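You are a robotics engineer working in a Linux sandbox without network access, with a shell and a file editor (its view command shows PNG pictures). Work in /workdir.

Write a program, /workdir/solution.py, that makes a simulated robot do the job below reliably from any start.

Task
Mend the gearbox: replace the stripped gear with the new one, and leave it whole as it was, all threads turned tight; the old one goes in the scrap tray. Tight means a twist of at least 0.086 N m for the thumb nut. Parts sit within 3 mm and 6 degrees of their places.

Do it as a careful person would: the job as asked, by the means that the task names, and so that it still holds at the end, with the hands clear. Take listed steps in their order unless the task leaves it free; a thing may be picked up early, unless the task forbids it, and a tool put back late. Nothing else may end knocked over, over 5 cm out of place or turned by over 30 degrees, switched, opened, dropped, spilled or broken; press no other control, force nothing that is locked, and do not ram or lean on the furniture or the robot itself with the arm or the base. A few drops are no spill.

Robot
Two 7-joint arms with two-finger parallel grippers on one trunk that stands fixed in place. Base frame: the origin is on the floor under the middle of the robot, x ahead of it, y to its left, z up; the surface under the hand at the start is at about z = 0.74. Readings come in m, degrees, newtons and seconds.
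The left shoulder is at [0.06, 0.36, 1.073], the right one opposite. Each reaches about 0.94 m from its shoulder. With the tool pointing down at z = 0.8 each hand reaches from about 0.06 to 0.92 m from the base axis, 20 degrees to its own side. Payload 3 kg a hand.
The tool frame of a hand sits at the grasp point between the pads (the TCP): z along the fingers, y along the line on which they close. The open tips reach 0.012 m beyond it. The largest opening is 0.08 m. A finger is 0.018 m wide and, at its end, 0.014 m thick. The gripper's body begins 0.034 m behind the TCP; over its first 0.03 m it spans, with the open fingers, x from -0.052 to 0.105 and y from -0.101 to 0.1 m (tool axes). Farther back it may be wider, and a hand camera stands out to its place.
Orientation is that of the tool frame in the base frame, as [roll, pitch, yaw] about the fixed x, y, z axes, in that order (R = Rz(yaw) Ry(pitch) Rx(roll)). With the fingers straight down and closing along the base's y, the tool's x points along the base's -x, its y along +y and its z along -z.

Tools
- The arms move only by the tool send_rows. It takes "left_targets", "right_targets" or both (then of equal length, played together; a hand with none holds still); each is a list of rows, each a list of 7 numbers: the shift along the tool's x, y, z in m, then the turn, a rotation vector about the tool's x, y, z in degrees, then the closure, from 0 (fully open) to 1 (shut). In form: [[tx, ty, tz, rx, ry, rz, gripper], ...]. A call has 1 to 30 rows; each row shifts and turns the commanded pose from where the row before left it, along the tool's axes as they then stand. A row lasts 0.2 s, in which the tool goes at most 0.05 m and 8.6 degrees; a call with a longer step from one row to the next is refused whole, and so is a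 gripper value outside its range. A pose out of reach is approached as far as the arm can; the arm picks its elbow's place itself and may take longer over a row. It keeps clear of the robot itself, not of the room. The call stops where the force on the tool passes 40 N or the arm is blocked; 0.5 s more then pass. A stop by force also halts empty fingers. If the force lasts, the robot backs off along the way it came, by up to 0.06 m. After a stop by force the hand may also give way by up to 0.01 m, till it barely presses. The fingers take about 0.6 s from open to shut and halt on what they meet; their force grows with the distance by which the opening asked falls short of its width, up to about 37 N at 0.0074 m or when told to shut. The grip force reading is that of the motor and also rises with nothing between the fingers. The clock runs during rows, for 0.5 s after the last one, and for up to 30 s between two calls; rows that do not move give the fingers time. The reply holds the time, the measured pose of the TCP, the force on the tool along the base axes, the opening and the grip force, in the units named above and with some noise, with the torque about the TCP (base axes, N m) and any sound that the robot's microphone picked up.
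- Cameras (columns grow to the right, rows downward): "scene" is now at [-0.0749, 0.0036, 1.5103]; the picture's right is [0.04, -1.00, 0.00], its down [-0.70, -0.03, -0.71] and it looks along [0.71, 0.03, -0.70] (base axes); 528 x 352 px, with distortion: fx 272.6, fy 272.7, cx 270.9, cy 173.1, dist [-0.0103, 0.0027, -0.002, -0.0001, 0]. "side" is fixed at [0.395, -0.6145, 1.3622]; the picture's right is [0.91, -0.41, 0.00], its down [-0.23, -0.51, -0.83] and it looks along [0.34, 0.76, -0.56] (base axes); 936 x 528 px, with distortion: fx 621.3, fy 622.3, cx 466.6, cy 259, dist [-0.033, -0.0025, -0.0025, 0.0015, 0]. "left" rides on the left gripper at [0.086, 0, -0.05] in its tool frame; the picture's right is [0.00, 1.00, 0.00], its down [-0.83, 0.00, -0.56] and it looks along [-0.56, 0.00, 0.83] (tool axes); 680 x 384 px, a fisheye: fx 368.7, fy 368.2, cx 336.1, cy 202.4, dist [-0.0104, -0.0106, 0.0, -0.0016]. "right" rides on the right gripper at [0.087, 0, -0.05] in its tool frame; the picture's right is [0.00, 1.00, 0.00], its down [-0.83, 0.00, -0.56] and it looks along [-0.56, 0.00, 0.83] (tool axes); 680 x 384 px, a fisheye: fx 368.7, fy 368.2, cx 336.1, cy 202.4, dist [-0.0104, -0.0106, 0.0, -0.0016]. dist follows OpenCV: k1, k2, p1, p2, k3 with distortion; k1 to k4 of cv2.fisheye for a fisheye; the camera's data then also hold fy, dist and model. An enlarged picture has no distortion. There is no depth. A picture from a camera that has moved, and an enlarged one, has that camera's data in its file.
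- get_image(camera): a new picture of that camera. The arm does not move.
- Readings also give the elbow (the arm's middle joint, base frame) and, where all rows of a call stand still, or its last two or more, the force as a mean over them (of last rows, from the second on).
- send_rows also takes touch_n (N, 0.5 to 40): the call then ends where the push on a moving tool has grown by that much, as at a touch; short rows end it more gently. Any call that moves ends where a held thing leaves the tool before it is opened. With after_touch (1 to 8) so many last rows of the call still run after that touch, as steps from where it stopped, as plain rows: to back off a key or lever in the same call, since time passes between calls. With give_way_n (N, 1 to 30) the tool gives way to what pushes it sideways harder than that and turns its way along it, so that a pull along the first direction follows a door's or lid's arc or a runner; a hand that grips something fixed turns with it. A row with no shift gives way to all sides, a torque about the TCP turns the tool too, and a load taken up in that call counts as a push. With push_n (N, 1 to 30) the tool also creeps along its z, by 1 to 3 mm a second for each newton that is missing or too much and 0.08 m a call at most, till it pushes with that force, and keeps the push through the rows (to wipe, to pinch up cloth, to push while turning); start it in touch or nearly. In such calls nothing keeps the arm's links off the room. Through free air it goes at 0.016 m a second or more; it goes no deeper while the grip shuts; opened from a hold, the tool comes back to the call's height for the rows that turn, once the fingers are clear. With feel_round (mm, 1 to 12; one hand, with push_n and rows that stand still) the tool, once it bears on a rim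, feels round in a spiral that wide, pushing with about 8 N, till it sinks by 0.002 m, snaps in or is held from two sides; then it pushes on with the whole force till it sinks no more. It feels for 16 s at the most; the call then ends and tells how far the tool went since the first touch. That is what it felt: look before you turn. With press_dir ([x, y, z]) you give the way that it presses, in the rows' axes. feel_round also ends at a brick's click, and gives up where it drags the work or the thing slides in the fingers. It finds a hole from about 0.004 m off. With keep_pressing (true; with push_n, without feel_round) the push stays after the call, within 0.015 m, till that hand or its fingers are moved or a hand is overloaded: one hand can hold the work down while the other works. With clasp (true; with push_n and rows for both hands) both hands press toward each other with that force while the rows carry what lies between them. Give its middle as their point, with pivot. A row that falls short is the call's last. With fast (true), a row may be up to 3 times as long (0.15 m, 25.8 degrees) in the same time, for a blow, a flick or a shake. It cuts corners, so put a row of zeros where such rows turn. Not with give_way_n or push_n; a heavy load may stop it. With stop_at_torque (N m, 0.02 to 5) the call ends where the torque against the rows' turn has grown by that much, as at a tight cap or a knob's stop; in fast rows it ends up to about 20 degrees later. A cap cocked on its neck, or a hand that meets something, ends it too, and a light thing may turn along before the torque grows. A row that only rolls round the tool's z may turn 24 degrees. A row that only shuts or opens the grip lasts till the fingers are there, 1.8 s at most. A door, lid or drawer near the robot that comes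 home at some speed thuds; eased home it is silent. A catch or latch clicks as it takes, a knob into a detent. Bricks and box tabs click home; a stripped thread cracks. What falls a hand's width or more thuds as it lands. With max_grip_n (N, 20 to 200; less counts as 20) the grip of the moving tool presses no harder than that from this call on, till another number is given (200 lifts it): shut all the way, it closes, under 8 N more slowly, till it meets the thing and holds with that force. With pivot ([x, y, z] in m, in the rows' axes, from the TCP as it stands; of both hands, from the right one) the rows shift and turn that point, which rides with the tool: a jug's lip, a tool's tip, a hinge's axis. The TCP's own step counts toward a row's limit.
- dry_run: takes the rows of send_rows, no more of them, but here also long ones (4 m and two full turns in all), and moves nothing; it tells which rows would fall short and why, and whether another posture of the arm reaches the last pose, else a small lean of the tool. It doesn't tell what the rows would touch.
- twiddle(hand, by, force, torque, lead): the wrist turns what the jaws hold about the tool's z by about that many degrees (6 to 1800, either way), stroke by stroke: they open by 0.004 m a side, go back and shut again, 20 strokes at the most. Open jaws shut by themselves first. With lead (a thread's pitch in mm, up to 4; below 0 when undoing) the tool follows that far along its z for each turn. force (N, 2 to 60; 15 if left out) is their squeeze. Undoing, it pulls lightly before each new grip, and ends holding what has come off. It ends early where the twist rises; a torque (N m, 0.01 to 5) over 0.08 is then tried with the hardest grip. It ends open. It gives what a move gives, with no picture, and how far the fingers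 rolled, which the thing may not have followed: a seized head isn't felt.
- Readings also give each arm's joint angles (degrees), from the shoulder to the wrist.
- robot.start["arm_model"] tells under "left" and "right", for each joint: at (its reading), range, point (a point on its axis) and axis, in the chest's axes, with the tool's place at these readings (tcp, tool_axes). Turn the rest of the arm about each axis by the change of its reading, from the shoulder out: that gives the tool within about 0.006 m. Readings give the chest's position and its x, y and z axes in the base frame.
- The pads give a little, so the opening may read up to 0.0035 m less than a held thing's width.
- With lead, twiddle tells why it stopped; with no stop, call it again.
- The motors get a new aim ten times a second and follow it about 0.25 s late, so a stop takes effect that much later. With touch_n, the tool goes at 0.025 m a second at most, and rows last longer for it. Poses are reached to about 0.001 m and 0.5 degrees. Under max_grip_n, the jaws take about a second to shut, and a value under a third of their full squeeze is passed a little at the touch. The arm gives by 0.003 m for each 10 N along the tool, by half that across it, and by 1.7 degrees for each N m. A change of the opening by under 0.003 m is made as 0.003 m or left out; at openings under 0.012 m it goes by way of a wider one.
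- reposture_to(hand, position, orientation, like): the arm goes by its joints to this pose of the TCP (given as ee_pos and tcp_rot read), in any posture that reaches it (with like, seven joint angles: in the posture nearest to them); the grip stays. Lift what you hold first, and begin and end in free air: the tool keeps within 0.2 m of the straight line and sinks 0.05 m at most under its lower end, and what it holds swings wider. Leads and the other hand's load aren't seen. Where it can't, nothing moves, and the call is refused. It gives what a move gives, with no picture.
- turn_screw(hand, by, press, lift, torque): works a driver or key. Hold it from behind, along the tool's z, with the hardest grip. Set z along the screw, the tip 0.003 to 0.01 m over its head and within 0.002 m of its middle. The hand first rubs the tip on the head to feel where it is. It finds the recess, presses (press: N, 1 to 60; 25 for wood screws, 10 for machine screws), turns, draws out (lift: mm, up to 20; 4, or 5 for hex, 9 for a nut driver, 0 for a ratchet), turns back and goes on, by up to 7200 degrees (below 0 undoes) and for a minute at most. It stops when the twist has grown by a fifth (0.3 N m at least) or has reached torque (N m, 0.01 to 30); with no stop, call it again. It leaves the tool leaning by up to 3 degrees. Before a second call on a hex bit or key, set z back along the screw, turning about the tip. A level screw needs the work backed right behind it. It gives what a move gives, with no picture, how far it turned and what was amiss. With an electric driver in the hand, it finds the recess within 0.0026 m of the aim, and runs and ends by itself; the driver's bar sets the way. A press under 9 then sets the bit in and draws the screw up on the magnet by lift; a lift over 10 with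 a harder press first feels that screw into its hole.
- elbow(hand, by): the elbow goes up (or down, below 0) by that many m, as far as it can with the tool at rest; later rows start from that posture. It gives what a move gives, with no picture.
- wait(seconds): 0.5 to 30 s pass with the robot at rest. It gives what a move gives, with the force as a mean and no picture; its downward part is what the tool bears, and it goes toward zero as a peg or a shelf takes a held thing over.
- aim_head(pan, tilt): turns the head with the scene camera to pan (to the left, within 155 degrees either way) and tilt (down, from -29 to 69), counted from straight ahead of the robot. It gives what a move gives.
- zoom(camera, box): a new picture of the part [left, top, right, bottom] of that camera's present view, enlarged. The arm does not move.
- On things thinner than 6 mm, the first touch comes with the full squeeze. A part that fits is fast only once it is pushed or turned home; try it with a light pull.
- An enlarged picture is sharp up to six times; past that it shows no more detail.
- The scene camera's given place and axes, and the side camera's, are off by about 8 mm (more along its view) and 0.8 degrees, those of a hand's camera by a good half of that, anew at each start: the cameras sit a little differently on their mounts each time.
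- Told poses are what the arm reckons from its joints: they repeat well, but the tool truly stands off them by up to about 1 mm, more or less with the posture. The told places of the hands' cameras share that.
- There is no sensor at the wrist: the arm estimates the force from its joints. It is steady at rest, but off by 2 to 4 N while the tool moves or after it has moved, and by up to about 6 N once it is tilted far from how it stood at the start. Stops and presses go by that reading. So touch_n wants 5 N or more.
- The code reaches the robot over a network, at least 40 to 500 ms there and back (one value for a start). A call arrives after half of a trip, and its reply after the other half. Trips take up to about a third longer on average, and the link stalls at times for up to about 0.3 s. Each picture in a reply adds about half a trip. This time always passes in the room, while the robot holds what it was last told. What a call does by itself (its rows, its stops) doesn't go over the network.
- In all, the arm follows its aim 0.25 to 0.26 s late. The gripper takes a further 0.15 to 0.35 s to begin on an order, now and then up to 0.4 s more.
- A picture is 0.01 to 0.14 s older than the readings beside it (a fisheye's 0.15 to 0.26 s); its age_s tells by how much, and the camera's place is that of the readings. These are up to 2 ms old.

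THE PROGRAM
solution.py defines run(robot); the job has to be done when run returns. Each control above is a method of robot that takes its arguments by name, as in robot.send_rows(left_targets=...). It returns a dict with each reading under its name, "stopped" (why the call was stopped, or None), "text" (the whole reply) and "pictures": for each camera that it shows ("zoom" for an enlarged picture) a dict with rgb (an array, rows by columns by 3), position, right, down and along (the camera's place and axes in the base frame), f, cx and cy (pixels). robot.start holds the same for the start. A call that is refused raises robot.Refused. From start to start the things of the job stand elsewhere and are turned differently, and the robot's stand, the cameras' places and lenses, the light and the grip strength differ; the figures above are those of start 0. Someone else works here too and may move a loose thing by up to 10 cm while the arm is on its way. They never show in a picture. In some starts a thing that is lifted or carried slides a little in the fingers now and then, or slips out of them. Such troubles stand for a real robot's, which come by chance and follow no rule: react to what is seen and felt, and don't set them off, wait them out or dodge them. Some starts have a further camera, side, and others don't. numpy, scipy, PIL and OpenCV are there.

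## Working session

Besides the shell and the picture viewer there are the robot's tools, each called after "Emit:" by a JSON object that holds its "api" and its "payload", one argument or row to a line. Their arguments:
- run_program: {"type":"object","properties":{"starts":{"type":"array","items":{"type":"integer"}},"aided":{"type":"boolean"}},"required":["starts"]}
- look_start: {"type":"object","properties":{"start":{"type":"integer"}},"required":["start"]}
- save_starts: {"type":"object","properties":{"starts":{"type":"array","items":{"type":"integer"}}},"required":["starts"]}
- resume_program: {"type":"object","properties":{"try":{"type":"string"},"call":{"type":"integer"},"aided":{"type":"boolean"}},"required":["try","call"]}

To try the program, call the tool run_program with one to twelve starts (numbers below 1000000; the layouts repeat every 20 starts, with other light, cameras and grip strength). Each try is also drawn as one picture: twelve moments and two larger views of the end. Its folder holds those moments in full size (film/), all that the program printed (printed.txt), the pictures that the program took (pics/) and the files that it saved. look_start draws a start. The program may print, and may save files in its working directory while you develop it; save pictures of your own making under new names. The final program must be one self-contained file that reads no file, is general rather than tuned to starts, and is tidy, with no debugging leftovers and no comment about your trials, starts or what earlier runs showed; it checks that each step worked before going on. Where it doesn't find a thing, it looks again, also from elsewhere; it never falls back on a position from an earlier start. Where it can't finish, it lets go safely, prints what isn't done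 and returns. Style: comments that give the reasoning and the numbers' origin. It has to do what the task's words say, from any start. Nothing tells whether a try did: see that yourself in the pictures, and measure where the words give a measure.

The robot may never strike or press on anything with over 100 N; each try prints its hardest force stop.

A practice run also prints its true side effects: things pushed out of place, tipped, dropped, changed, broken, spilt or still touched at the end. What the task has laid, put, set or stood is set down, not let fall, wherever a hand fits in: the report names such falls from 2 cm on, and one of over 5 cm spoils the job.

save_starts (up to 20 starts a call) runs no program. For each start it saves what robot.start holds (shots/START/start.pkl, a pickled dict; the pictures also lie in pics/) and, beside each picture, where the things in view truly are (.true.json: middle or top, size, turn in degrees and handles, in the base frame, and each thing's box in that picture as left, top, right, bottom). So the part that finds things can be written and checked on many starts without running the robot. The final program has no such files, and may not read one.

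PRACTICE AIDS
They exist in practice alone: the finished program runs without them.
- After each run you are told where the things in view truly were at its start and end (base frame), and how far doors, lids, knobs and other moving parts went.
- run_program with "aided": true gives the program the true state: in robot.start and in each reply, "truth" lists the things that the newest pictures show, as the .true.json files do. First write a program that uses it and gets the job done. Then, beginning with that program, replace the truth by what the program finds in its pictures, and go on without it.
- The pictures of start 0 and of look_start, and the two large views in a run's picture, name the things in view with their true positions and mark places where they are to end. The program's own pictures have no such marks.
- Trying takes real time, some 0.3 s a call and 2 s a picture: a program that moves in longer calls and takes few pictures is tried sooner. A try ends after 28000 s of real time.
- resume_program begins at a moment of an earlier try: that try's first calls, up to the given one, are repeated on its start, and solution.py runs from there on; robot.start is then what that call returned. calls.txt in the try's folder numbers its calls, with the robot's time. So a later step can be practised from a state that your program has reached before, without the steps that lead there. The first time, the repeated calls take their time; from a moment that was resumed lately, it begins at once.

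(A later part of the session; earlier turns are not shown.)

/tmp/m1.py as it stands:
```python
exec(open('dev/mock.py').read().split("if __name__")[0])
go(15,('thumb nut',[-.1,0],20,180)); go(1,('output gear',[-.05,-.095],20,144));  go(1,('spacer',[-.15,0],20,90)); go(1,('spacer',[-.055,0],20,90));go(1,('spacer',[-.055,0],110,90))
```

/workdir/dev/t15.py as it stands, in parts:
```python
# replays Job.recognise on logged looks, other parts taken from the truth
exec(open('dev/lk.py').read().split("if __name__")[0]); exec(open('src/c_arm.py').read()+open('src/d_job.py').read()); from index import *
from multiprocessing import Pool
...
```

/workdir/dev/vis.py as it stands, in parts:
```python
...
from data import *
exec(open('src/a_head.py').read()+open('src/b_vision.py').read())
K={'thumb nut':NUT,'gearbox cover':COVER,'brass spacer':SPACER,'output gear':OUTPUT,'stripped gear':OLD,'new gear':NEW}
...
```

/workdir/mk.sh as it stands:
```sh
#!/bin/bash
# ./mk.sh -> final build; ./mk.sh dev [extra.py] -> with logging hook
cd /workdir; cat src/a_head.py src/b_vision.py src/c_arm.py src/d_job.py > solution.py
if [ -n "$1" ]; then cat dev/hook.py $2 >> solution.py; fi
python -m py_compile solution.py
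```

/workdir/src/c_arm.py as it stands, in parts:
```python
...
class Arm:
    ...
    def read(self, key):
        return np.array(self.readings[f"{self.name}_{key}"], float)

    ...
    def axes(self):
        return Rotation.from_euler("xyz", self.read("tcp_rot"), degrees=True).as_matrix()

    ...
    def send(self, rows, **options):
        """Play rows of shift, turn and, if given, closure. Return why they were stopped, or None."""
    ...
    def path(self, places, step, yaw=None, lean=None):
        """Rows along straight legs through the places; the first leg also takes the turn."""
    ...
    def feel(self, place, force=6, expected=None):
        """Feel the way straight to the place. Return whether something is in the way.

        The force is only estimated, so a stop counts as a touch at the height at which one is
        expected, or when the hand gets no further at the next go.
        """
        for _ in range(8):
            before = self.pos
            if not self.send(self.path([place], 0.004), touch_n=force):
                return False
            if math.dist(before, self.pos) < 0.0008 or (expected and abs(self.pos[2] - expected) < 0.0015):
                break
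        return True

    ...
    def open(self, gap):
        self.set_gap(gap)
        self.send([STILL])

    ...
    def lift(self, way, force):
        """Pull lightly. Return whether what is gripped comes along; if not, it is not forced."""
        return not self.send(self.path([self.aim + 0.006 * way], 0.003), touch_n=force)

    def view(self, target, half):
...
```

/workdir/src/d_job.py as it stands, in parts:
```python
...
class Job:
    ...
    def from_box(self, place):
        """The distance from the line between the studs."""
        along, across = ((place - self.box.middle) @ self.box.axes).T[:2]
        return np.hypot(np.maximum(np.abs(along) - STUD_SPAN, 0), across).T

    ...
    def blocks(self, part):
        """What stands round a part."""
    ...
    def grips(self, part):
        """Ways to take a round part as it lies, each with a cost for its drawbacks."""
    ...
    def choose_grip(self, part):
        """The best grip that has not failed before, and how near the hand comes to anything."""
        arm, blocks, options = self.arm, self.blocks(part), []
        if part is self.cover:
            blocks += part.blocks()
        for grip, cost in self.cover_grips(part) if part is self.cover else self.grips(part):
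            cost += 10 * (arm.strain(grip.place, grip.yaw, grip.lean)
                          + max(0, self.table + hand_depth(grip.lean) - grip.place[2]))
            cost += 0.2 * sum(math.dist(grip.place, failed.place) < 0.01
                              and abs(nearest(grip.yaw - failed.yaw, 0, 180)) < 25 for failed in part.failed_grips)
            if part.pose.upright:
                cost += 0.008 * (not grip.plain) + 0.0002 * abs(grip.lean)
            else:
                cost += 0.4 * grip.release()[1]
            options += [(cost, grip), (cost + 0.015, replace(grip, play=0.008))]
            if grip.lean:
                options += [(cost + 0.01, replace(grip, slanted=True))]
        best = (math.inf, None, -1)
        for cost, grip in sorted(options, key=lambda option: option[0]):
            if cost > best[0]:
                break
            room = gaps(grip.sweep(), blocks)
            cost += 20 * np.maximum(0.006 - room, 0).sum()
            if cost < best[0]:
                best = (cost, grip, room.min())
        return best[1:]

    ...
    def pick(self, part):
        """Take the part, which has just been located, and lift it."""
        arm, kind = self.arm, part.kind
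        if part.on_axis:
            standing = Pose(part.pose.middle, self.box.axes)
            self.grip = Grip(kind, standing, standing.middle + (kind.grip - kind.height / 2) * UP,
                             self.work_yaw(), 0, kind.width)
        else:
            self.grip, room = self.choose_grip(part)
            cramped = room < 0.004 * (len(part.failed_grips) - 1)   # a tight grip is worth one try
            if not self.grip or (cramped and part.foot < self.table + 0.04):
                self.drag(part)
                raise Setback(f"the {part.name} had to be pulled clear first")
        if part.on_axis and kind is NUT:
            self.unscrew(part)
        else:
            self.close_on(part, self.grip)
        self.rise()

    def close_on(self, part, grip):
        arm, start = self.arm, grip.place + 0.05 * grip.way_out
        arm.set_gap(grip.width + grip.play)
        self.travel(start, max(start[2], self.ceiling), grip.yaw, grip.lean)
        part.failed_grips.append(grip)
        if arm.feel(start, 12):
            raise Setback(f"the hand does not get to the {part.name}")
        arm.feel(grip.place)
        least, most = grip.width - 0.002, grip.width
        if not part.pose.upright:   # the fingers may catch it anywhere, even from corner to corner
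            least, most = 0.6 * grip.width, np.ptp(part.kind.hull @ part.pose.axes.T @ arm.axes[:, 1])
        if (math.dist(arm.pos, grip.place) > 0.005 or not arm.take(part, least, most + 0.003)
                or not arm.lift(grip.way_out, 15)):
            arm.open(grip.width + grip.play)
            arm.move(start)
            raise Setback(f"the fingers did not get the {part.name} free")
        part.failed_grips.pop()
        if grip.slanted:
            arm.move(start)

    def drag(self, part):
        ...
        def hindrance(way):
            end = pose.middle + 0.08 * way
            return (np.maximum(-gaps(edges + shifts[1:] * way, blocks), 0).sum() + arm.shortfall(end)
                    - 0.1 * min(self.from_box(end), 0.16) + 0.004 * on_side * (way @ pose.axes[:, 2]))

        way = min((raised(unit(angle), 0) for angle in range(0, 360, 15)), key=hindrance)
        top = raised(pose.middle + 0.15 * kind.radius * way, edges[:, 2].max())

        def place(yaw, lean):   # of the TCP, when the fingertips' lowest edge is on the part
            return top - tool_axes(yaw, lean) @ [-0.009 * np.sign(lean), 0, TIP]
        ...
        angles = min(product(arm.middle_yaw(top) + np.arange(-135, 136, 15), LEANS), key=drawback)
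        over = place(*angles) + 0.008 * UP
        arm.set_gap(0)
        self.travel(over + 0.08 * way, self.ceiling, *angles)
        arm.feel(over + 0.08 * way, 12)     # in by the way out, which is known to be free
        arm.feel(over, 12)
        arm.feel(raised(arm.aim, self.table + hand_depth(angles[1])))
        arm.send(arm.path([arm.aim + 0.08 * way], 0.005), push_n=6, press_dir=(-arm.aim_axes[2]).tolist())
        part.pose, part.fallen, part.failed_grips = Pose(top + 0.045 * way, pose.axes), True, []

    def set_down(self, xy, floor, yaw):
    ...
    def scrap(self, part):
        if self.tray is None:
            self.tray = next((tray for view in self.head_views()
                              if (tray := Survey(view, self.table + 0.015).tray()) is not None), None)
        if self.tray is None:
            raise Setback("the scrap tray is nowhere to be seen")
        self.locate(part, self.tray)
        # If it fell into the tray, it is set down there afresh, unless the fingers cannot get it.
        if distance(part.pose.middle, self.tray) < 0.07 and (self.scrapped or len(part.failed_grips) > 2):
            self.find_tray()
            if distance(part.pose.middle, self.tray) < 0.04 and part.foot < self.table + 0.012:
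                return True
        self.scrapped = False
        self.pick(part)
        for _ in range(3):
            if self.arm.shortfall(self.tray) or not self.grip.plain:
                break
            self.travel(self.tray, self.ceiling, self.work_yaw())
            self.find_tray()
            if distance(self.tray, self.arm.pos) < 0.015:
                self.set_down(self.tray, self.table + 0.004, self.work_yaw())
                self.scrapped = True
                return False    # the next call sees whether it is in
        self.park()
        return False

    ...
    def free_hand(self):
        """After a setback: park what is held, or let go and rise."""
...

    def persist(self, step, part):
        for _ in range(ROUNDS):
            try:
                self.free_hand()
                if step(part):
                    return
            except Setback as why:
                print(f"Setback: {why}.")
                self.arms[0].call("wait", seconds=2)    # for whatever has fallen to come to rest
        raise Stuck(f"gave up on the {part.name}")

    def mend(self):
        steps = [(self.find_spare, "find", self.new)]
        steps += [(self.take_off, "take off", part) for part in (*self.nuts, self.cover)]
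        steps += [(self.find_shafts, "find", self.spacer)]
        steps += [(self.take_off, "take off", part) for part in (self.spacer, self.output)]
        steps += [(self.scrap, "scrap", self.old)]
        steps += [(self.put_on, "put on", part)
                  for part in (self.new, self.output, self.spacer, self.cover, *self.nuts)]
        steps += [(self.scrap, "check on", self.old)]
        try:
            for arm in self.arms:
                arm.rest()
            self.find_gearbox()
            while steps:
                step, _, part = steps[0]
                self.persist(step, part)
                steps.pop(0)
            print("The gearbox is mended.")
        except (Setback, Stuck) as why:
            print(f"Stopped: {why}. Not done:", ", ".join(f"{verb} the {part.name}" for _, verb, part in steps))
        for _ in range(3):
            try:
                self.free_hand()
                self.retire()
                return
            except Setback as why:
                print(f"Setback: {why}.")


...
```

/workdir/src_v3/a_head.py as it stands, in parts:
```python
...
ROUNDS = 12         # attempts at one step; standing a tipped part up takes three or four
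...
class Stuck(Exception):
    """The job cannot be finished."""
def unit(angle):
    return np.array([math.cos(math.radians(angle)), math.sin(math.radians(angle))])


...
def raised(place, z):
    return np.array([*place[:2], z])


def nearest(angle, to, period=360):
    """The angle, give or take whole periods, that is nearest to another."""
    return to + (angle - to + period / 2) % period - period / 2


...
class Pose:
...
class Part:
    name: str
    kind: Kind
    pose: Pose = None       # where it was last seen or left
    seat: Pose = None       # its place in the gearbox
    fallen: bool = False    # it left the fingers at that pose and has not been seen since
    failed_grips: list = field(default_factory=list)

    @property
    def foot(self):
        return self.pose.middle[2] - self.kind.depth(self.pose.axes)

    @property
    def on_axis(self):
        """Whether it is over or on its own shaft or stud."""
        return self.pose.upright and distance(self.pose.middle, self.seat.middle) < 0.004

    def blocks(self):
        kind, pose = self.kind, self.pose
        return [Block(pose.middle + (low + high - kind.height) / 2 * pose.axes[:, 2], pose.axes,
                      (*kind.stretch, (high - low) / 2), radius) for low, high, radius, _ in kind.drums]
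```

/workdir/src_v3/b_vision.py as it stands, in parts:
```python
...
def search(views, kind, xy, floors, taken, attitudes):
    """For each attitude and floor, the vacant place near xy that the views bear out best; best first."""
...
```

```bash
cd /workdir && python - <<'EOF'
def sub(path, a, b):
    s=open(path).read(); assert s.count(a)==1,(path,a,s.count(a)); open(path,'w').write(s.replace(a,b))
A='src/a_head.py'; C='src/c_arm.py'; D='src/d_job.py'
sub(C,'''        return not self.send(self.path([self.aim + 0.006 * way], 0.003), touch_n=force)
''','''        before = self.pos
        stop = self.send(self.path([self.aim + 0.006 * way], 0.003), touch_n=force)
        return not stop and (self.pos - before) @ way > 0.003
''')
sub(A,'''    failed_grips: list = field(default_factory=list)

''','''    grips: list = field(default_factory=list)   # that failed, each with where the part then lay
    drags: list = field(default_factory=list)   # the ways it was pulled, likewise

    def tried(self, attempts):
        """Those of the attempts that have left it where it lies now."""
        return [attempt for place, attempt in attempts if math.dist(place, self.pose.middle) < 0.01]

''')
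sub(D,'''            cost += 0.2 * sum(math.dist(grip.place, failed.place) < 0.01
                              and abs(nearest(grip.yaw - failed.yaw, 0, 180)) < 25 for failed in part.failed_grips)
''','''            cost += 0.2 * sum(math.dist(grip.place, other.place) < 0.01
                              and abs(nearest(grip.yaw - other.yaw, 0, 180)) < 25 for other in failed)
''')
sub(D,'''        arm, blocks, options = self.arm, self.blocks(part), []
''','''        arm, blocks, failed, options = self.arm, self.blocks(part), part.tried(part.grips), []
''')
sub(D,'''            cramped = room < 0.004 * (len(part.failed_grips) - 1)   # a tight grip is worth one try
''','''            # A tight grip is worth one try, and a tighter one once pulling has not helped.
            cramped = room < 0.004 * (len(part.tried(part.grips)) - len(part.tried(part.drags)) - 1)
''')
sub(D,'''        part.failed_grips.append(grip)
''','''        part.grips.append((part.pose.middle, grip))
''')
sub(D,'''        part.failed_grips.pop()
''','''        part.grips.clear()
''')
sub(D,'''                    - 0.1 * min(self.from_box(end), 0.16) + 0.004 * on_side * (way @ pose.axes[:, 2]))

        way = min((raised(unit(angle), 0) for angle in range(0, 360, 15)), key=hindrance)
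''','''                    - 0.1 * min(self.from_box(end), 0.16) + 0.004 * on_side * (way @ pose.axes[:, 2])
                    + 0.02 * sum(way @ other > 0.8 for other in part.tried(part.drags)))

        way = min((raised(unit(angle), 0) for angle in range(0, 360, 15)), key=hindrance)
        part.drags.append((pose.middle, way))
''')
sub(D,'''        part.pose, part.fallen, part.failed_grips = Pose(top + 0.045 * way, pose.axes), True, []
''','''        part.pose, part.fallen = Pose(top + 0.045 * way, pose.axes), True
''')
sub(D,'''(self.scrapped or len(part.failed_grips) > 2)''','''(self.scrapped or len(part.grips) > 2)''')
sub(D,'''    def persist(self, step, part):
        for _ in range(ROUNDS):
            try:
                self.free_hand()
                if step(part):
                    return
''','''    def persist(self, step, part):
        """Return whether the step got done."""
        for _ in range(ROUNDS):
            try:
                self.free_hand()
                if step(part):
                    return True
''')
sub(D,'''        raise Stuck(f"gave up on the {part.name}")

''','''        return False

''')
sub(D,'''        steps += [(self.scrap, "scrap", self.old)]
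''','''        steps += [(self.scrap, "take out", self.old)]
''')
sub(D,'''        steps += [(self.scrap, "check on", self.old)]
''','''        steps += [(self.scrap, "scrap", self.old)]
''')
sub(D,'''                self.persist(step, part)
                steps.pop(0)
''','''                # A part that has fallen off and cannot be got at now may be free by its next turn.
                again = any(later is part for *_, later in steps[1:])
                if not self.persist(step, part) and not (again and part.pose and part.foot < self.table + 0.04):
                    raise Stuck(f"gave up on the {part.name}")
                steps.pop(0)
''')
EOF
grep -n "failed_grips" src/[a-d]_*.py dev/*.py | grep -v _old; python dev/lk.py 0.08 400 2 026_start85:22:stripped; grep -n "k022" -A14 runs/026_start85/log.txt | cut -c1-200
```

```text
280:  LOOK k022
281-SEEN stripped gear left at [703.  28.] 0.738 [703.2, 28.2, 753.4] h-84 t121 s0.68 cpu 2.2 TRUE [0.703, 0.029, 0.753] y-160 tilt 121
282-SEEN stripped gear left at [696.  59.] 0.74 [703.2, 28.2, 753.4] h-84 t121 s0.68 cpu 4.6 TRUE [0.703, 0.029, 0.753] y-160 tilt 121
283-GRIP stripped gear yaw -177 lean 30 at [699.  36. 758.] play 0.021 slant 0 release 30 room -6.1 cpu 3.8
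284-  #223 send l 6  t 511.4 [0.682, -0.0502, 0.9114] [179.9, -41.9, -12.2] F [1.1, 2.7, -0.7] op 0.0 J [-108, -47, 142, 104, 39, 2, -178]  
285-  #224 send l 28 {'touch_n': 12} t 517.7 [0.6814, -0.0518, 0.7996] [-179.9, -42.0, -12.6] F [1.6, 1.6, -0.3] op 0.0 J [-118, -58, 154, 98, 37, -8, -176]  
286-  #225 send l 21 {'touch_n': 12} t 519.0 [0.6822, -0.0467, 0.8001] [-179.6, -41.8, -12.5] F [1.3, 2.2, -0.8] op 0.0 J [-118, -58, 154, 99, 37, -8, -176] STOP stopped in row 4 (left hand): the forc
287-  #226 send l 19 {'touch_n': 12} t 520.6 [0.684, -0.0397, 0.8017] [-179.6, -41.6, -12.1] F [-4.4, 2.4, 4.7] op 0.0 J [-118, -57, 154, 100, 36, -8, -176] STOP stopped in row 5 (left hand): the forc
288-  #227 send l 17 {'touch_n': 12} t 521.6 [0.6835, -0.0402, 0.8013] [-179.9, -41.4, -12.0] F [-0.6, -1.7, 2.1] op 0.0 J [-119, -56, 154, 100, 36, -8, -176] STOP stopped in row 2 (left hand): the fo
289-  #228 send l 18 {'touch_n': 12} t 522.9 [0.6836, -0.0399, 0.8013] [-179.7, -41.5, -12.0] F [-0.3, -3.2, 0.6] op 0.0 J [-118, -57, 154, 100, 35, -8, -175] STOP stopped in row 3 (left hand): the fo
290-  #229 send l 12 {'touch_n': 6} t 523.9 [0.6843, -0.0394, 0.8015] [-179.7, -41.3, -12.2] F [1.4, 0.3, 2.5] op 0.0 J [-119, -56, 154, 100, 34, -8, -175] STOP stopped in row 2 (left hand): the force
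291-  #230 send l 12 {'touch_n': 6} t 524.9 [0.6842, -0.0395, 0.8015] [-179.8, -41.2, -12.3] F [0.6, 0.9, 0.5] op 0.0 J [-119, -56, 155, 100, 34, -8, -175] STOP stopped in row 2 (left hand): the force
292-  #231 send l 16 {'push_n': 6, 'press_dir': [-0.6695102759032405, 0.0002756622979645817, 0.7428027426378545]} t 526.0 [0.6831, -0.0448, 0.8003] [-179.5, -41.2, -13.0] F [0.5, 0.7, -0.3] op 0.0 J [
293-DRAG [ 0.6831 -0.0448  0.8003]
294-EVENT setback in scrap the stripped gear had to be pulled clear first
```

View /workdir/m.png

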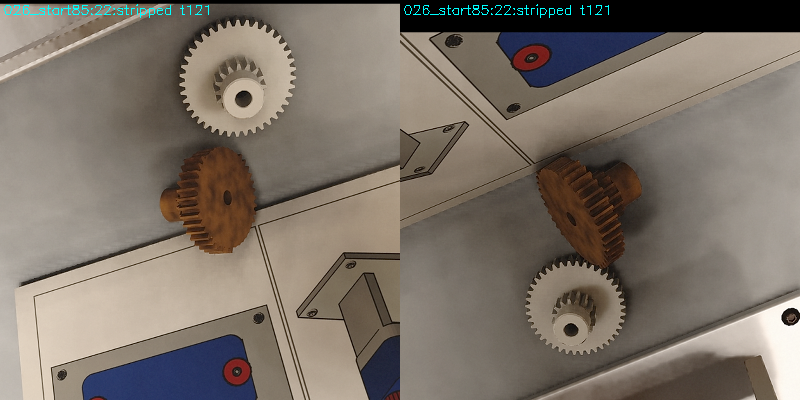

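```bash
cd /workdir && grep -n "^BOX" runs/026_start85/log.txt | cut -c1-260; grep -n "k020" -A14 runs/026_start85/log.txt | cut -c1-170 | tail -12; grep -h " J \[" runs/026_start*/log.txt | python -c "
import sys,re
import numpy as np
J=np.array([eval(re.search(r' J (\[[^\]]*\])',l).group(1)) for l in sys.stdin if re.search(r' J \[-?\d',l)])
print(len(J)); print(np.percentile(J,[0,0.5,5,50,95,99.5,100],axis=0))"
```

```text
33:BOX [591.5, 53.2, 852.0] h-90 t0 s0.00 table 0.7403 head [0.013 0.003 0.   ] tray [ 0.62541699 -0.10416708  0.748     ] leaflet [703.4, 49.3, 740.0] h-2 t0 s0.00 [array([ 0.0074,  0.006 , -0.0046]), array([ 0.0004,  0.0005, -0.0072])]
258-  #204 send l 19  t 468.4 [0.6987, 0.0938, 0.9102] [-179.7, -30.2, 1.4] F [1.3, 1.3, -0.6] op 0.0 J [-118, -36, 142, 114, 22, 12, -164]  
259-  #205 send l 28 {'touch_n': 12} t 474.6 [0.6984, 0.0938, 0.7998] [-179.7, -30.1, 1.6] F [1.1, 1.5, 0.5] op 0.0 J [-128, -48, 153, 110, 25, 2, -165]  
260-  #206 send l 20 {'touch_n': 12} t 479.2 [0.6989, 0.014, 0.7993] [-179.7, -30.1, 1.5] F [0.9, 0.6, -0.7] op 0.0 J [-119, -54, 148, 100, 24, 9, -156]  
261-  #207 send l 12 {'touch_n': 6} t 480.8 [0.699, 0.0136, 0.7905] [-179.9, -30.3, 1.7] F [1.1, 1.3, 0.4] op 0.0 J [-120, -55, 149, 100, 24, 8, -155] STOP stopped in row
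262-  #208 send l 9 {'touch_n': 6} t 481.9 [0.699, 0.0132, 0.7905] [179.8, -30.1, 1.4] F [1.8, 0.3, 0.7] op 0.0 J [-120, -55, 150, 100, 24, 8, -156] STOP stopped in row 3
263-  #209 send l 16 {'push_n': 6, 'press_dir': [-0.5004629637353064, -0.00026192339387491153, 0.86575790688013]} t 485.7 [0.7005, 0.0931, 0.7749] [-179.8, -29.2, 1.6] F 
264-DRAG [0.7005 0.0931 0.7749]
265-EVENT setback in scrap the stripped gear had to be pulled clear first
266-  #211 send l 1  t 489.9 [0.7006, 0.0931, 0.775] [-179.6, -29.3, 1.6] F [2.1, 1.1, 0.0] op 0.008 J [-130, -51, 156, 107, 22, 1, -162]  
267-  #212 send l 4  t 491.4 [0.6992, 0.0936, 0.9108] [-180.0, -30.1, 1.4] F [1.6, 1.1, -0.5] op 0.008 J [-121, -35, 144, 114, 16, 11, -161]  
268-STEP scrap stripped gear t 491.4 call 212
269-  #213 send l 5  t 493.0 [0.6694, 0.0601, 0.9285] [-180.0, 0.3, -21.3] F [1.3, 0.6, -0.1] op 0.008 J [-126, -36, 147, 94, 23, 56, -188]  
4648
[[-154.     -75.     -57.      26.    -138.     -24.    -191.   ]
 [-123.     -64.     -38.      59.    -104.295   -9.    -188.   ]
 [-105.     -47.     -19.      71.     -55.      15.    -162.   ]
 [   7.      29.      26.     109.     -12.      48.     -48.   ]
 [  51.      56.     135.     148.      41.      69.      86.   ]
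 [  74.765   69.53   155.     158.      68.      91.     101.   ]
 [  91.      84.     156.     164.     102.     104.     119.   ]]
```

```bash
cd /workdir && ./mk.sh dev && python dev/smoke.py | tail -3 && python /tmp/m1.py 2>&1 | grep -a "calls\|mended\|Stop\|Error" && ./mk.sh dev dev/drill.py
```

```text
SEEN stripped gear left at [ 629. -104.] 0.744 [628.7, -104.4, 758.0] h-90 t0 s0.90 cpu 0.3 
The gearbox is mended.
415 log lines
 pick thumb nut left -101 0 0.021 False [0.    0.    0.008];The gearbox is mended.
calls 348
 pick output gear right 123 0 0.021 False [0.    0.    0.013]; pick spacer right 80 0 0.021 False [0.    0.    0.009]; pick cover right 90 0 0.024 False [0.    0.    0.009]; pick thumb nut right 95 0 0.021 False [0.    0.    0.008]; pick thumb nut right 88 0 0.021 False [0.    0.    0.008];The gearbox is mended.
calls 315
 pick spacer right 71 0 0.021 False [0.    0.    0.009]; pick cover right 90 0 0.024 False [0.    0.    0.009]; pick thumb nut right 95 0 0.021 False [0.    0.    0.008]; pick thumb nut right 88 0 0.021 False [0.    0.    0.008];The gearbox is mended.
calls 300
 pick spacer right 71 0 0.021 False [0.    0.    0.009]; pick cover right 90 0 0.024 False [0.    0.    0.009]; pick thumb nut right 95 0 0.021 False [0.    0.    0.008]; pick thumb nut right 88 0 0.021 False [0.    0.    0.008];The gearbox is mended.
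calls 315
 pick spacer right 71 0 0.021 False [0.    0.    0.009]; pick cover right 90 0 0.024 False [0.    0.    0.009]; pick thumb nut right 95 0 0.021 False [0.    0.    0.008]; pick thumb nut right 88 0 0.021 False [0.    0.    0.008];The gearbox is mended.
calls 315
```

Emit:
{"api": "run_program", "payload": {
  "starts": [85,88,89,90,91,92,93,94,96,104,105,106],
  "aided": true
}}

```text
start 85: the program ran to its end; ended at 1247 s after 467 calls; force stops 0; side effects: none; picture: runs/027_start85/film.png
truly, at the start (base frame, m): new gear middle [0.666, 0.059, 0.754], turned 112.0 degrees; gearbox cover middle [0.592, 0.054, 0.829], turned -90.0 degrees; thumb nut middle [0.592, 0.107, 0.852], turned -90.0 degrees; thumb nut middle [0.592, 0.001, 0.852], turned -90.0 degrees; scrap tray top [0.621, -0.103, 0.744], turned 19.0 degrees; inner ring middle [0.58, -0.256, 0.753], turned -90.0 degrees; scrap tray middle [0.621, -0.103, 0.751], turned -161.0 degrees; rear rim half middle [0.58, -0.349, 0.773], turned -90.0 degrees; crawler tyre middle [0.71, -0.301, 0.76], turned -90.0 degrees; gearbox leaflet middle [0.821, 0.143, 0.873], turned -93.0 degrees; front rim half middle [0.71, -0.441, 0.75], turned -90.0 degrees
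truly, at the end (base frame, m): new gear middle [0.592, 0.063, 0.819], turned 4.0 degrees; output gear middle [0.451, -0.037, 0.748], turned -102.0 degrees; brass spacer middle [0.456, 0.171, 0.745], turned -90.0 degrees; gearbox cover middle [0.396, -0.101, 0.757], turned -140.0 degrees; thumb nut middle [0.438, 0.055, 0.746], turned -2.0 degrees; thumb nut middle [0.442, 0.115, 0.746], turned -1.0 degrees; stripped gear middle [0.621, -0.106, 0.758], turned -103.0 degrees; scrap tray top [0.621, -0.103, 0.744], turned 19.0 degrees; spot lamp middle [0.492, 0.64, 0.765], turned -90.0 degrees; spot lamp middle [0.492, 0.59, 0.765], turned -90.0 degrees; spot lamp middle [0.492, 0.54, 0.765], turned -90.0 degrees; model jerry can middle [0.559, 0.68, 0.772], turned -90.0 degrees; model jerry can middle [0.559, 0.612, 0.772], turned -90.0 degrees; model jerry can middle [0.559, 0.544, 0.772], turned -90.0 degrees
Setback: the cover has slipped out of the fingers.
Setback: the stripped gear has slipped out of the fingers.
Setback: the output gear has slipped out of the fingers.
Stopped: the output gear is nowhere to be seen. Not done: put on the output gear, put on the spacer, put on the cover, put on the thumb nut, put on the thumb nut, scrap the stripped gear

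start 88: the program ran to its end; ended at 1433 s after 543 calls; force stops 0; side effects: none; picture: runs/027_start88/film.png
truly, at the start (base frame, m): new gear middle [0.492, -0.124, 0.754], turned -140.0 degrees; gearbox cover middle [0.592, -0.096, 0.829], turned -90.0 degrees; thumb nut middle [0.592, -0.043, 0.852], turned -90.0 degrees; thumb nut middle [0.592, -0.149, 0.852], turned -90.0 degrees; scrap tray top [0.524, -0.27, 0.744], turned 90.0 degrees; spot lamp middle [0.492, 0.39, 0.765], turned -90.0 degrees; model jerry can middle [0.559, 0.394, 0.772], turned -90.0 degrees; inner ring middle [0.58, -0.406, 0.753], turned -90.0 degrees; scrap tray middle [0.524, -0.27, 0.751], turned -90.0 degrees; spot lamp middle [0.492, 0.44, 0.765], turned -90.0 degrees; rear rim half middle [0.58, -0.499, 0.773], turned -90.0 degrees; cooler lid middle [0.637, 0.415, 0.755], turned -90.0 degrees; model jerry can middle [0.559, 0.462, 0.772], turned -90.0 degrees
truly, at the end (base frame, m): new gear middle [0.592, -0.087, 0.819], turned -115.0 degrees; gearbox cover middle [0.592, -0.096, 0.829], turned -90.0 degrees; thumb nut middle [0.592, -0.043, 0.852], turned 41.0 degrees; thumb nut middle [0.592, -0.149, 0.852], turned 42.0 degrees; stripped gear middle [0.525, -0.268, 0.758], turned -23.0 degrees; scrap tray top [0.524, -0.27, 0.744], turned 90.0 degrees; spot lamp middle [0.492, 0.49, 0.765], turned -90.0 degrees; model jerry can middle [0.559, 0.53, 0.772], turned -90.0 degrees; spot lamp middle [0.492, 0.44, 0.765], turned -90.0 degrees; model jerry can middle [0.559, 0.462, 0.772], turned -90.0 degrees; spot lamp middle [0.492, 0.39, 0.765], turned -90.0 degrees
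Setback: the thumb nut has slipped out of the fingers.
Setback: the output gear has slipped out of the fingers.
Setback: the stripped gear has slipped out of the fingers.
Setback: the new gear has slipped out of the fingers.
Setback: the cover has slipped out of the fingers.
The gearbox is mended.

start 89: the program ran to its end; ended at 1134 s after 465 calls; force stops 0; side effects: none; picture: runs/027_start89/film.png
truly, at the start (base frame, m): new gear middle [0.587, 0.106, 0.754], turned 62.0 degrees; gearbox cover middle [0.742, 0.104, 0.829], turned -90.0 degrees; thumb nut middle [0.742, 0.157, 0.852], turned -90.0 degrees; thumb nut middle [0.742, 0.051, 0.852], turned -90.0 degrees; scrap tray top [0.688, -0.076, 0.744], turned 99.0 degrees; inner ring middle [0.73, -0.206, 0.753], turned -90.0 degrees; rear rim half middle [0.73, -0.299, 0.773], turned -90.0 degrees; scrap tray middle [0.688, -0.076, 0.751], turned -81.0 degrees; crawler tyre middle [0.86, -0.251, 0.76], turned -90.0 degrees; front rim half middle [0.86, -0.391, 0.75], turned -90.0 degrees; spot lamp middle [0.642, 0.59, 0.765], turned -90.0 degrees
truly, at the end (base frame, m): new gear middle [0.742, 0.113, 0.819], turned 63.0 degrees; gearbox cover middle [0.742, 0.103, 0.829], turned -90.0 degrees; thumb nut middle [0.742, 0.157, 0.852], turned 66.0 degrees; thumb nut middle [0.742, 0.051, 0.852], turned -40.0 degrees; stripped gear middle [0.689, -0.078, 0.758], turned -90.0 degrees; scrap tray top [0.688, -0.076, 0.744], turned 99.0 degrees
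Setback: the cover has slipped out of the fingers.
Setback: the cover has slipped out of the fingers.
Setback: the thumb nut has slipped out of the fingers.
Setback: the thumb nut has slipped out of the fingers.
The gearbox is mended.

start 90: the program ran to its end; ended at 1771 s after 740 calls; force stops 0; side effects: none; picture: runs/027_start90/film.png
truly, at the start (base frame, m): new gear middle [0.49, 0.147, 0.754], turned -74.0 degrees; gearbox cover middle [0.692, 0.054, 0.829], turned -90.0 degrees; thumb nut middle [0.692, 0.107, 0.852], turned -90.0 degrees; thumb nut middle [0.692, 0.001, 0.852], turned -90.0 degrees; scrap tray top [0.581, -0.057, 0.744], turned 114.0 degrees; inner ring middle [0.68, -0.256, 0.753], turned -90.0 degrees; spot lamp middle [0.592, 0.54, 0.765], turned -90.0 degrees; scrap tray middle [0.581, -0.057, 0.751], turned -66.0 degrees; model jerry can middle [0.659, 0.544, 0.772], turned -90.0 degrees; spot lamp middle [0.592, 0.59, 0.765], turned -90.0 degrees; rear rim half middle [0.68, -0.349, 0.773], turned -90.0 degrees; model jerry can middle [0.659, 0.612, 0.772], turned -90.0 degrees; crawler tyre middle [0.81, -0.301, 0.76], turned -90.0 degrees; cooler lid middle [0.737, 0.565, 0.755], turned -90.0 degrees; spot lamp middle [0.592, 0.64, 0.765], turned -90.0 degrees; model fire extinguisher middle [0.819, 0.575, 0.772], turned -90.0 degrees
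truly, at the end (base frame, m): new gear middle [0.692, 0.063, 0.819], turned -86.0 degrees; gearbox cover middle [0.693, 0.053, 0.829], turned -90.0 degrees; thumb nut middle [0.692, 0.107, 0.852], turned -153.0 degrees; thumb nut middle [0.692, 0.001, 0.852], turned -168.0 degrees; stripped gear middle [0.582, -0.059, 0.758], turned -90.0 degrees; scrap tray top [0.581, -0.057, 0.744], turned 114.0 degrees; spot lamp middle [0.592, 0.64, 0.765], turned -90.0 degrees; spot lamp middle [0.592, 0.59, 0.765], turned -90.0 degrees; spot lamp middle [0.592, 0.54, 0.765], turned -90.0 degrees
Setback: the thumb nut has slipped out of the fingers.
Setback: the thumb nut has slipped out of the fingers.
Setback: the thumb nut has slipped out of the fingers.
Setback: the cover has slipped out of the fingers.
Setback: the spacer has slipped out of the fingers.
Setback: the stripped gear has slipped out of the fingers.
Setback: the new gear has slipped out of the fingers.
Setback: the output gear has slipped out of the fingers.
Setback: the fingers did not get the output gear free.
Setback: the output gear had to be pulled clear first.
Setback: the fingers did not get the output gear free.
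Setback: the fingers did not get the output gear free.
Setback: the spacer has slipped out of the fingers.
The gearbox is mended.

start 91: the program ran to its end; ended at 1055 s after 440 calls; force stops 0; side effects: none; picture: runs/027_start91/film.png
truly, at the start (base frame, m): new gear middle [0.67, -0.038, 0.754], turned -20.0 degrees; gearbox cover middle [0.692, 0.104, 0.829], turned -90.0 degrees; thumb nut middle [0.692, 0.157, 0.852], turned -90.0 degrees; thumb nut middle [0.692, 0.051, 0.852], turned -90.0 degrees; scrap tray top [0.653, 0.292, 0.744], turned -46.0 degrees; inner ring middle [0.68, -0.206, 0.753], turned -90.0 degrees; rear rim half middle [0.68, -0.299, 0.773], turned -90.0 degrees; scrap tray middle [0.653, 0.292, 0.751], turned 134.0 degrees; crawler tyre middle [0.81, -0.251, 0.76], turned -90.0 degrees; spot lamp middle [0.592, 0.59, 0.765], turned -90.0 degrees; model jerry can middle [0.659, 0.594, 0.772], turned -90.0 degrees; spot lamp middle [0.592, 0.64, 0.765], turned -90.0 degrees; model jerry can middle [0.659, 0.662, 0.772], turned -90.0 degrees; spot lamp middle [0.592, 0.69, 0.765], turned -90.0 degrees
truly, at the end (base frame, m): new gear middle [0.692, 0.113, 0.819], turned -31.0 degrees; gearbox cover middle [0.692, 0.103, 0.829], turned -90.0 degrees; thumb nut middle [0.692, 0.157, 0.852], turned 25.0 degrees; thumb nut middle [0.692, 0.051, 0.852], turned -33.0 degrees; stripped gear middle [0.654, 0.29, 0.758], turned -90.0 degrees; scrap tray top [0.653, 0.292, 0.744], turned -46.0 degrees; spot lamp middle [0.592, 0.64, 0.765], turned -90.0 degrees; spot lamp middle [0.592, 0.69, 0.765], turned -90.0 degrees; spot lamp middle [0.592, 0.59, 0.765], turned -90.0 degrees
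Setback: the thumb nut has slipped out of the fingers.
Setback: the cover has slipped out of the fingers.
Setback: the spacer has slipped out of the fingers.
Setback: the output gear has slipped out of the fingers.
Setback: the fingers did not get the spacer free.
The gearbox is mended.

start 92: the program ran to its end; ended at 1352 s after 498 calls; force stops 1, the hardest at 40 N; side effects: none; picture: runs/027_start92/film.png
truly, at the start (base frame, m): new gear middle [0.466, -0.108, 0.754], turned 53.0 degrees; gearbox cover middle [0.642, -0.046, 0.829], turned -90.0 degrees; thumb nut middle [0.642, 0.007, 0.852], turned -90.0 degrees; thumb nut middle [0.642, -0.099, 0.852], turned -90.0 degrees; scrap tray top [0.698, -0.22, 0.744], turned 110.0 degrees; inner ring middle [0.63, -0.356, 0.753], turned -90.0 degrees; rear rim half middle [0.63, -0.449, 0.773], turned -90.0 degrees; scrap tray middle [0.698, -0.22, 0.751], turned -70.0 degrees; crawler tyre middle [0.76, -0.401, 0.76], turned -90.0 degrees; spot lamp middle [0.542, 0.44, 0.765], turned -90.0 degrees; model jerry can middle [0.609, 0.444, 0.772], turned -90.0 degrees
truly, at the end (base frame, m): new gear middle [0.642, -0.037, 0.819], turned 48.0 degrees; gearbox cover middle [0.642, -0.045, 0.829], turned -89.0 degrees; thumb nut middle [0.642, 0.007, 0.852], turned 132.0 degrees; thumb nut middle [0.642, -0.099, 0.852], turned 93.0 degrees; stripped gear middle [0.698, -0.219, 0.758], turned -61.0 degrees; scrap tray top [0.698, -0.22, 0.744], turned 110.0 degrees; spot lamp middle [0.542, 0.54, 0.765], turned -90.0 degrees; spot lamp middle [0.542, 0.49, 0.765], turned -90.0 degrees; model jerry can middle [0.609, 0.58, 0.772], turned -90.0 degrees; spot lamp middle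 [0.542, 0.44, 0.765], turned -90.0 degrees
Setback: the thumb nut has slipped out of the fingers.
Setback: the spacer has slipped out of the fingers.
Setback: the spacer has slipped out of the fingers.
Setback: the stripped gear has slipped out of the fingers.
Setback: the cover has slipped out of the fingers.
Setback: the thumb nut has slipped out of the fingers.
The gearbox is mended.

start 93: the program ran to its end; ended at 1313 s after 494 calls; force stops 0; side effects: none; picture: runs/027_start93/film.png
truly, at the start (base frame, m): new gear middle [0.743, -0.018, 0.754], turned 64.0 degrees; gearbox cover middle [0.642, 0.004, 0.829], turned -90.0 degrees; thumb nut middle [0.642, 0.057, 0.852], turned -90.0 degrees; thumb nut middle [0.642, -0.049, 0.852], turned -90.0 degrees; scrap tray top [0.514, -0.091, 0.744], turned 91.0 degrees; inner ring middle [0.63, -0.306, 0.753], turned -90.0 degrees; rear rim half middle [0.63, -0.399, 0.773], turned -90.0 degrees; crawler tyre middle [0.76, -0.351, 0.76], turned -90.0 degrees; gearbox leaflet middle [0.92, 0.052, 0.873], turned -81.0 degrees
truly, at the end (base frame, m): new gear middle [0.642, 0.014, 0.819], turned 80.0 degrees; gearbox cover middle [0.642, 0.005, 0.829], turned -90.0 degrees; thumb nut middle [0.642, 0.057, 0.852], turned 133.0 degrees; thumb nut middle [0.642, -0.049, 0.852], turned -27.0 degrees; stripped gear middle [0.513, -0.089, 0.758], turned -90.0 degrees; scrap tray top [0.514, -0.091, 0.744], turned 91.0 degrees; spot lamp middle [0.542, 0.59, 0.765], turned -90.0 degrees; spot lamp middle [0.542, 0.54, 0.765], turned -90.0 degrees; spot lamp middle [0.542, 0.49, 0.765], turned -90.0 degrees; model jerry can middle [0.609, 0.63, 0.772], turned -90.0 degrees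; model jerry can middle [0.609, 0.562, 0.772], turned -90.0 degrees
Setback: the new gear has slipped out of the fingers.
Setback: the output gear has slipped out of the fingers.
Setback: the output gear has slipped out of the fingers.
Setback: the thumb nut has slipped out of the fingers.
Setback: the thumb nut has slipped out of the fingers.
The gearbox is mended.

start 94: the program ran to its end; ended at 1249 s after 513 calls; force stops 1, the hardest at 40 N; side effects: none; picture: runs/027_start94/film.png
truly, at the start (base frame, m): new gear middle [0.515, 0.241, 0.754], turned 101.0 degrees; gearbox cover middle [0.592, 0.054, 0.829], turned -90.0 degrees; thumb nut middle [0.592, 0.107, 0.852], turned -90.0 degrees; thumb nut middle [0.592, 0.001, 0.852], turned -90.0 degrees; scrap tray top [0.571, -0.108, 0.744], turned -132.0 degrees; gearbox leaflet middle [0.849, 0.137, 0.873], turned -71.0 degrees; inner ring middle [0.58, -0.256, 0.753], turned -90.0 degrees; crawler tyre middle [0.71, -0.301, 0.76], turned -90.0 degrees; scrap tray middle [0.571, -0.108, 0.751], turned 48.0 degrees; rear rim half middle [0.58, -0.349, 0.773], turned -90.0 degrees; model jerry can middle [0.559, 0.544, 0.772], turned -90.0 degrees; spot lamp middle [0.492, 0.54, 0.765], turned -90.0 degrees
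truly, at the end (base frame, m): new gear middle [0.592, 0.064, 0.819], turned -47.0 degrees; gearbox cover middle [0.593, 0.053, 0.829], turned 90.0 degrees; thumb nut middle [0.592, 0.107, 0.852], turned -25.0 degrees; thumb nut middle [0.592, 0.001, 0.852], turned 66.0 degrees; stripped gear middle [0.571, -0.11, 0.758], turned -74.0 degrees; scrap tray top [0.571, -0.108, 0.744], turned -132.0 degrees; spot lamp middle [0.492, 0.64, 0.765], turned -90.0 degrees; spot lamp middle [0.492, 0.59, 0.765], turned -90.0 degrees; spot lamp middle [0.492, 0.54, 0.765], turned -90.0 degrees; model jerry can middle [0.559, 0.68, 0.772], turned -90.0 degrees; model jerry can middle [0.559, 0.612, 0.772], turned -90.0 degrees; model jerry can middle [0.559, 0.544, 0.772], turned -90.0 degrees
Setback: the cover has slipped out of the fingers.
Setback: the spacer has slipped out of the fingers.
Setback: the stripped gear has slipped out of the fingers.
Setback: the new gear has slipped out of the fingers.
Setback: the thumb nut has slipped out of the fingers.
Setback: the fingers did not get the thumb nut free.
The gearbox is mended.

start 96: the program ran to its end; ended at 928 s after 328 calls; force stops 0; side effects: none; picture: runs/027_start96/film.png
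truly, at the start (base frame, m): new gear middle [0.474, 0.151, 0.754], turned 137.0 degrees; gearbox cover middle [0.592, 0.054, 0.829], turned -90.0 degrees; thumb nut middle [0.592, 0.107, 0.852], turned -90.0 degrees; thumb nut middle [0.592, 0.001, 0.852], turned -90.0 degrees; scrap tray top [0.546, -0.122, 0.744], turned 89.0 degrees; inner ring middle [0.58, -0.256, 0.753], turned -90.0 degrees; scrap tray middle [0.546, -0.122, 0.751], turned -91.0 degrees; crawler tyre middle [0.71, -0.301, 0.76], turned -90.0 degrees; rear rim half middle [0.58, -0.349, 0.773], turned -90.0 degrees; model jerry can middle [0.559, 0.544, 0.772], turned -90.0 degrees; spot lamp middle [0.492, 0.54, 0.765], turned -90.0 degrees; front rim half middle [0.71, -0.441, 0.75], turned -90.0 degrees; cooler lid middle [0.637, 0.565, 0.755], turned -90.0 degrees; spot lamp middle [0.492, 0.59, 0.765], turned -90.0 degrees; model jerry can middle [0.559, 0.612, 0.772], turned -90.0 degrees; gearbox leaflet middle [0.833, 0.151, 0.873], turned -71.0 degrees
truly, at the end (base frame, m): new gear middle [0.592, 0.063, 0.819], turned 134.0 degrees; gearbox cover middle [0.591, 0.053, 0.829], turned -90.0 degrees; thumb nut middle [0.592, 0.107, 0.852], turned -35.0 degrees; thumb nut middle [0.592, 0.001, 0.852], turned -22.0 degrees; stripped gear middle [0.546, -0.122, 0.758], turned -90.0 degrees; scrap tray top [0.546, -0.122, 0.744], turned 89.0 degrees; spot lamp middle [0.492, 0.64, 0.765], turned -90.0 degrees; spot lamp middle [0.492, 0.59, 0.765], turned -90.0 degrees; spot lamp middle [0.492, 0.54, 0.765], turned -90.0 degrees; model jerry can middle [0.559, 0.68, 0.772], turned -90.0 degrees; model jerry can middle [0.559, 0.612, 0.772], turned -90.0 degrees; model jerry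 can middle [0.559, 0.544, 0.772], turned -90.0 degrees
Setback: the output gear has slipped out of the fingers.
Setback: the fingers did not get the output gear free.
The gearbox is mended.

start 104: the program ran to its end; ended at 1316 s after 482 calls; force stops 0; side effects: none; picture: runs/027_start104/film.png
truly, at the start (base frame, m): new gear middle [0.689, 0.104, 0.754], turned -144.0 degrees; gearbox cover middle [0.592, 0.054, 0.829], turned -90.0 degrees; thumb nut middle [0.592, 0.107, 0.852], turned -90.0 degrees; thumb nut middle [0.592, 0.001, 0.852], turned -90.0 degrees; scrap tray top [0.622, -0.145, 0.744], turned -27.0 degrees; inner ring middle [0.58, -0.256, 0.753], turned -90.0 degrees; crawler tyre middle [0.71, -0.301, 0.76], turned -90.0 degrees; scrap tray middle [0.622, -0.145, 0.751], turned 153.0 degrees; rear rim half middle [0.58, -0.349, 0.773], turned -90.0 degrees; front rim half middle [0.71, -0.441, 0.75], turned -90.0 degrees; gearbox leaflet middle [0.878, 0.013, 0.873], turned -103.0 degrees; wheel leaflet middle [0.931, -0.471, 0.873], turned -90.0 degrees
truly, at the end (base frame, m): new gear middle [0.592, 0.064, 0.819], turned -125.0 degrees; gearbox cover middle [0.593, 0.053, 0.829], turned -90.0 degrees; thumb nut middle [0.592, 0.107, 0.852], turned -44.0 degrees; thumb nut middle [0.592, 0.001, 0.852], turned -126.0 degrees; stripped gear middle [0.623, -0.147, 0.758], turned -90.0 degrees; scrap tray top [0.622, -0.145, 0.744], turned -27.0 degrees; spot lamp middle [0.492, 0.64, 0.765], turned -90.0 degrees; spot lamp middle [0.492, 0.59, 0.765], turned -90.0 degrees; spot lamp middle [0.492, 0.54, 0.765], turned -90.0 degrees; model jerry can middle [0.559, 0.68, 0.772], turned -90.0 degrees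; model jerry can middle [0.559, 0.612, 0.772], turned -90.0 degrees; model jerry can middle [0.559, 0.544, 0.772], turned -90.0 degrees
Setback: the thumb nut has slipped out of the fingers.
Setback: the new gear has slipped out of the fingers.
Setback: the output gear has slipped out of the fingers.
Setback: the spacer has slipped out of the fingers.
The gearbox is mended.

start 105: the program ran to its end; ended at 1084 s after 414 calls; force stops 1, the hardest at 40 N; side effects: none; picture: runs/027_start105/film.png
truly, at the start (base frame, m): new gear middle [0.666, 0.059, 0.754], turned 112.0 degrees; gearbox cover middle [0.592, 0.054, 0.829], turned -90.0 degrees; thumb nut middle [0.592, 0.107, 0.852], turned -90.0 degrees; thumb nut middle [0.592, 0.001, 0.852], turned -90.0 degrees; scrap tray top [0.621, -0.103, 0.744], turned 19.0 degrees; scrap tray middle [0.621, -0.103, 0.751], turned -161.0 degrees; inner ring middle [0.58, -0.256, 0.753], turned -90.0 degrees; rear rim half middle [0.58, -0.349, 0.773], turned -90.0 degrees; crawler tyre middle [0.71, -0.301, 0.76], turned -90.0 degrees; model jerry can middle [0.559, 0.544, 0.772], turned -90.0 degrees; spot lamp middle [0.492, 0.54, 0.765], turned -90.0 degrees
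truly, at the end (base frame, m): new gear middle [0.592, 0.063, 0.819], turned 2.0 degrees; gearbox cover middle [0.593, 0.055, 0.829], turned -90.0 degrees; thumb nut middle [0.592, 0.107, 0.852], turned -32.0 degrees; thumb nut middle [0.592, 0.001, 0.852], turned 24.0 degrees; stripped gear middle [0.621, -0.105, 0.758], turned -90.0 degrees; scrap tray top [0.621, -0.103, 0.744], turned 19.0 degrees; spot lamp middle [0.492, 0.64, 0.765], turned -90.0 degrees; spot lamp middle [0.492, 0.59, 0.765], turned -90.0 degrees; spot lamp middle [0.492, 0.54, 0.765], turned -90.0 degrees; model jerry can middle [0.559, 0.68, 0.772], turned -90.0 degrees; model jerry can middle [0.559, 0.612, 0.772], turned -90.0 degrees; model jerry can middle [0.559, 0.544, 0.772], turned -90.0 degrees
Setback: the thumb nut has slipped out of the fingers.
Setback: the thumb nut has slipped out of the fingers.
Setback: the cover has slipped out of the fingers.
Setback: the output gear has slipped out of the fingers.
The gearbox is mended.

start 106: the program ran to its end; ended at 1529 s after 662 calls; force stops 0; side effects: none; picture: runs/027_start106/film.png
truly, at the start (base frame, m): new gear middle [0.672, 0.094, 0.754], turned 15.0 degrees; gearbox cover middle [0.592, 0.004, 0.829], turned -90.0 degrees; thumb nut middle [0.592, 0.057, 0.852], turned -90.0 degrees; thumb nut middle [0.592, -0.049, 0.852], turned -90.0 degrees; scrap tray top [0.646, -0.195, 0.744], turned 64.0 degrees; inner ring middle [0.58, -0.306, 0.753], turned -90.0 degrees; scrap tray middle [0.646, -0.195, 0.751], turned -116.0 degrees; crawler tyre middle [0.71, -0.351, 0.76], turned -90.0 degrees; rear rim half middle [0.58, -0.399, 0.773], turned -90.0 degrees; model jerry can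 middle [0.559, 0.494, 0.772], turned -90.0 degrees; spot lamp middle [0.492, 0.49, 0.765], turned -90.0 degrees
truly, at the end (base frame, m): new gear middle [0.592, 0.013, 0.819], turned 18.0 degrees; gearbox cover middle [0.591, 0.004, 0.829], turned 90.0 degrees; thumb nut middle [0.592, 0.057, 0.852], turned -170.0 degrees; thumb nut middle [0.592, -0.049, 0.852], turned 133.0 degrees; stripped gear middle [0.645, -0.194, 0.758], turned -110.0 degrees; scrap tray top [0.646, -0.195, 0.744], turned 64.0 degrees; spot lamp middle [0.492, 0.59, 0.765], turned -90.0 degrees; spot lamp middle [0.492, 0.54, 0.765], turned -90.0 degrees; spot lamp middle [0.492, 0.49, 0.765], turned -90.0 degrees; model jerry can middle [0.559, 0.63, 0.772], turned -90.0 degrees; model jerry can middle [0.559, 0.562, 0.772], turned -90.0 degrees; model jerry can middle [0.559, 0.494, 0.772], turned -90.0 degrees
Setback: the cover has slipped out of the fingers.
Setback: the cover has slipped out of the fingers.
Setback: the spacer has slipped out of the fingers.
Setback: the output gear has slipped out of the fingers.
Setback: the scrap tray is nowhere to be seen.
Setback: the scrap tray is nowhere to be seen.
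Setback: the scrap tray is nowhere to be seen.
Setback: the scrap tray is nowhere to be seen.
Setback: the scrap tray is nowhere to be seen.
Setback: the scrap tray is nowhere to be seen.
Setback: the scrap tray is nowhere to be seen.
Setback: the scrap tray is nowhere to be seen.
Setback: the scrap tray is nowhere to be seen.
Setback: the scrap tray is not where it was.
Setback: the scrap tray is nowhere to be seen.
Setback: the scrap tray is nowhere to be seen.
Setback: the new gear has slipped out of the fingers.
Setback: the thumb nut has slipped out of the fingers.
Setback: the scrap tray is nowhere to be seen.
Setback: the scrap tray is nowhere to be seen.
Setback: the scrap tray is nowhere to be seen.
Setback: the scrap tray is nowhere to be seen.
Setback: the scrap tray is nowhere to be seen.
Setback: the scrap tray is nowhere to be seen.
Setback: the scrap tray is nowhere to be seen.
Setback: the scrap tray is nowhere to be seen.
The gearbox is mended.
```

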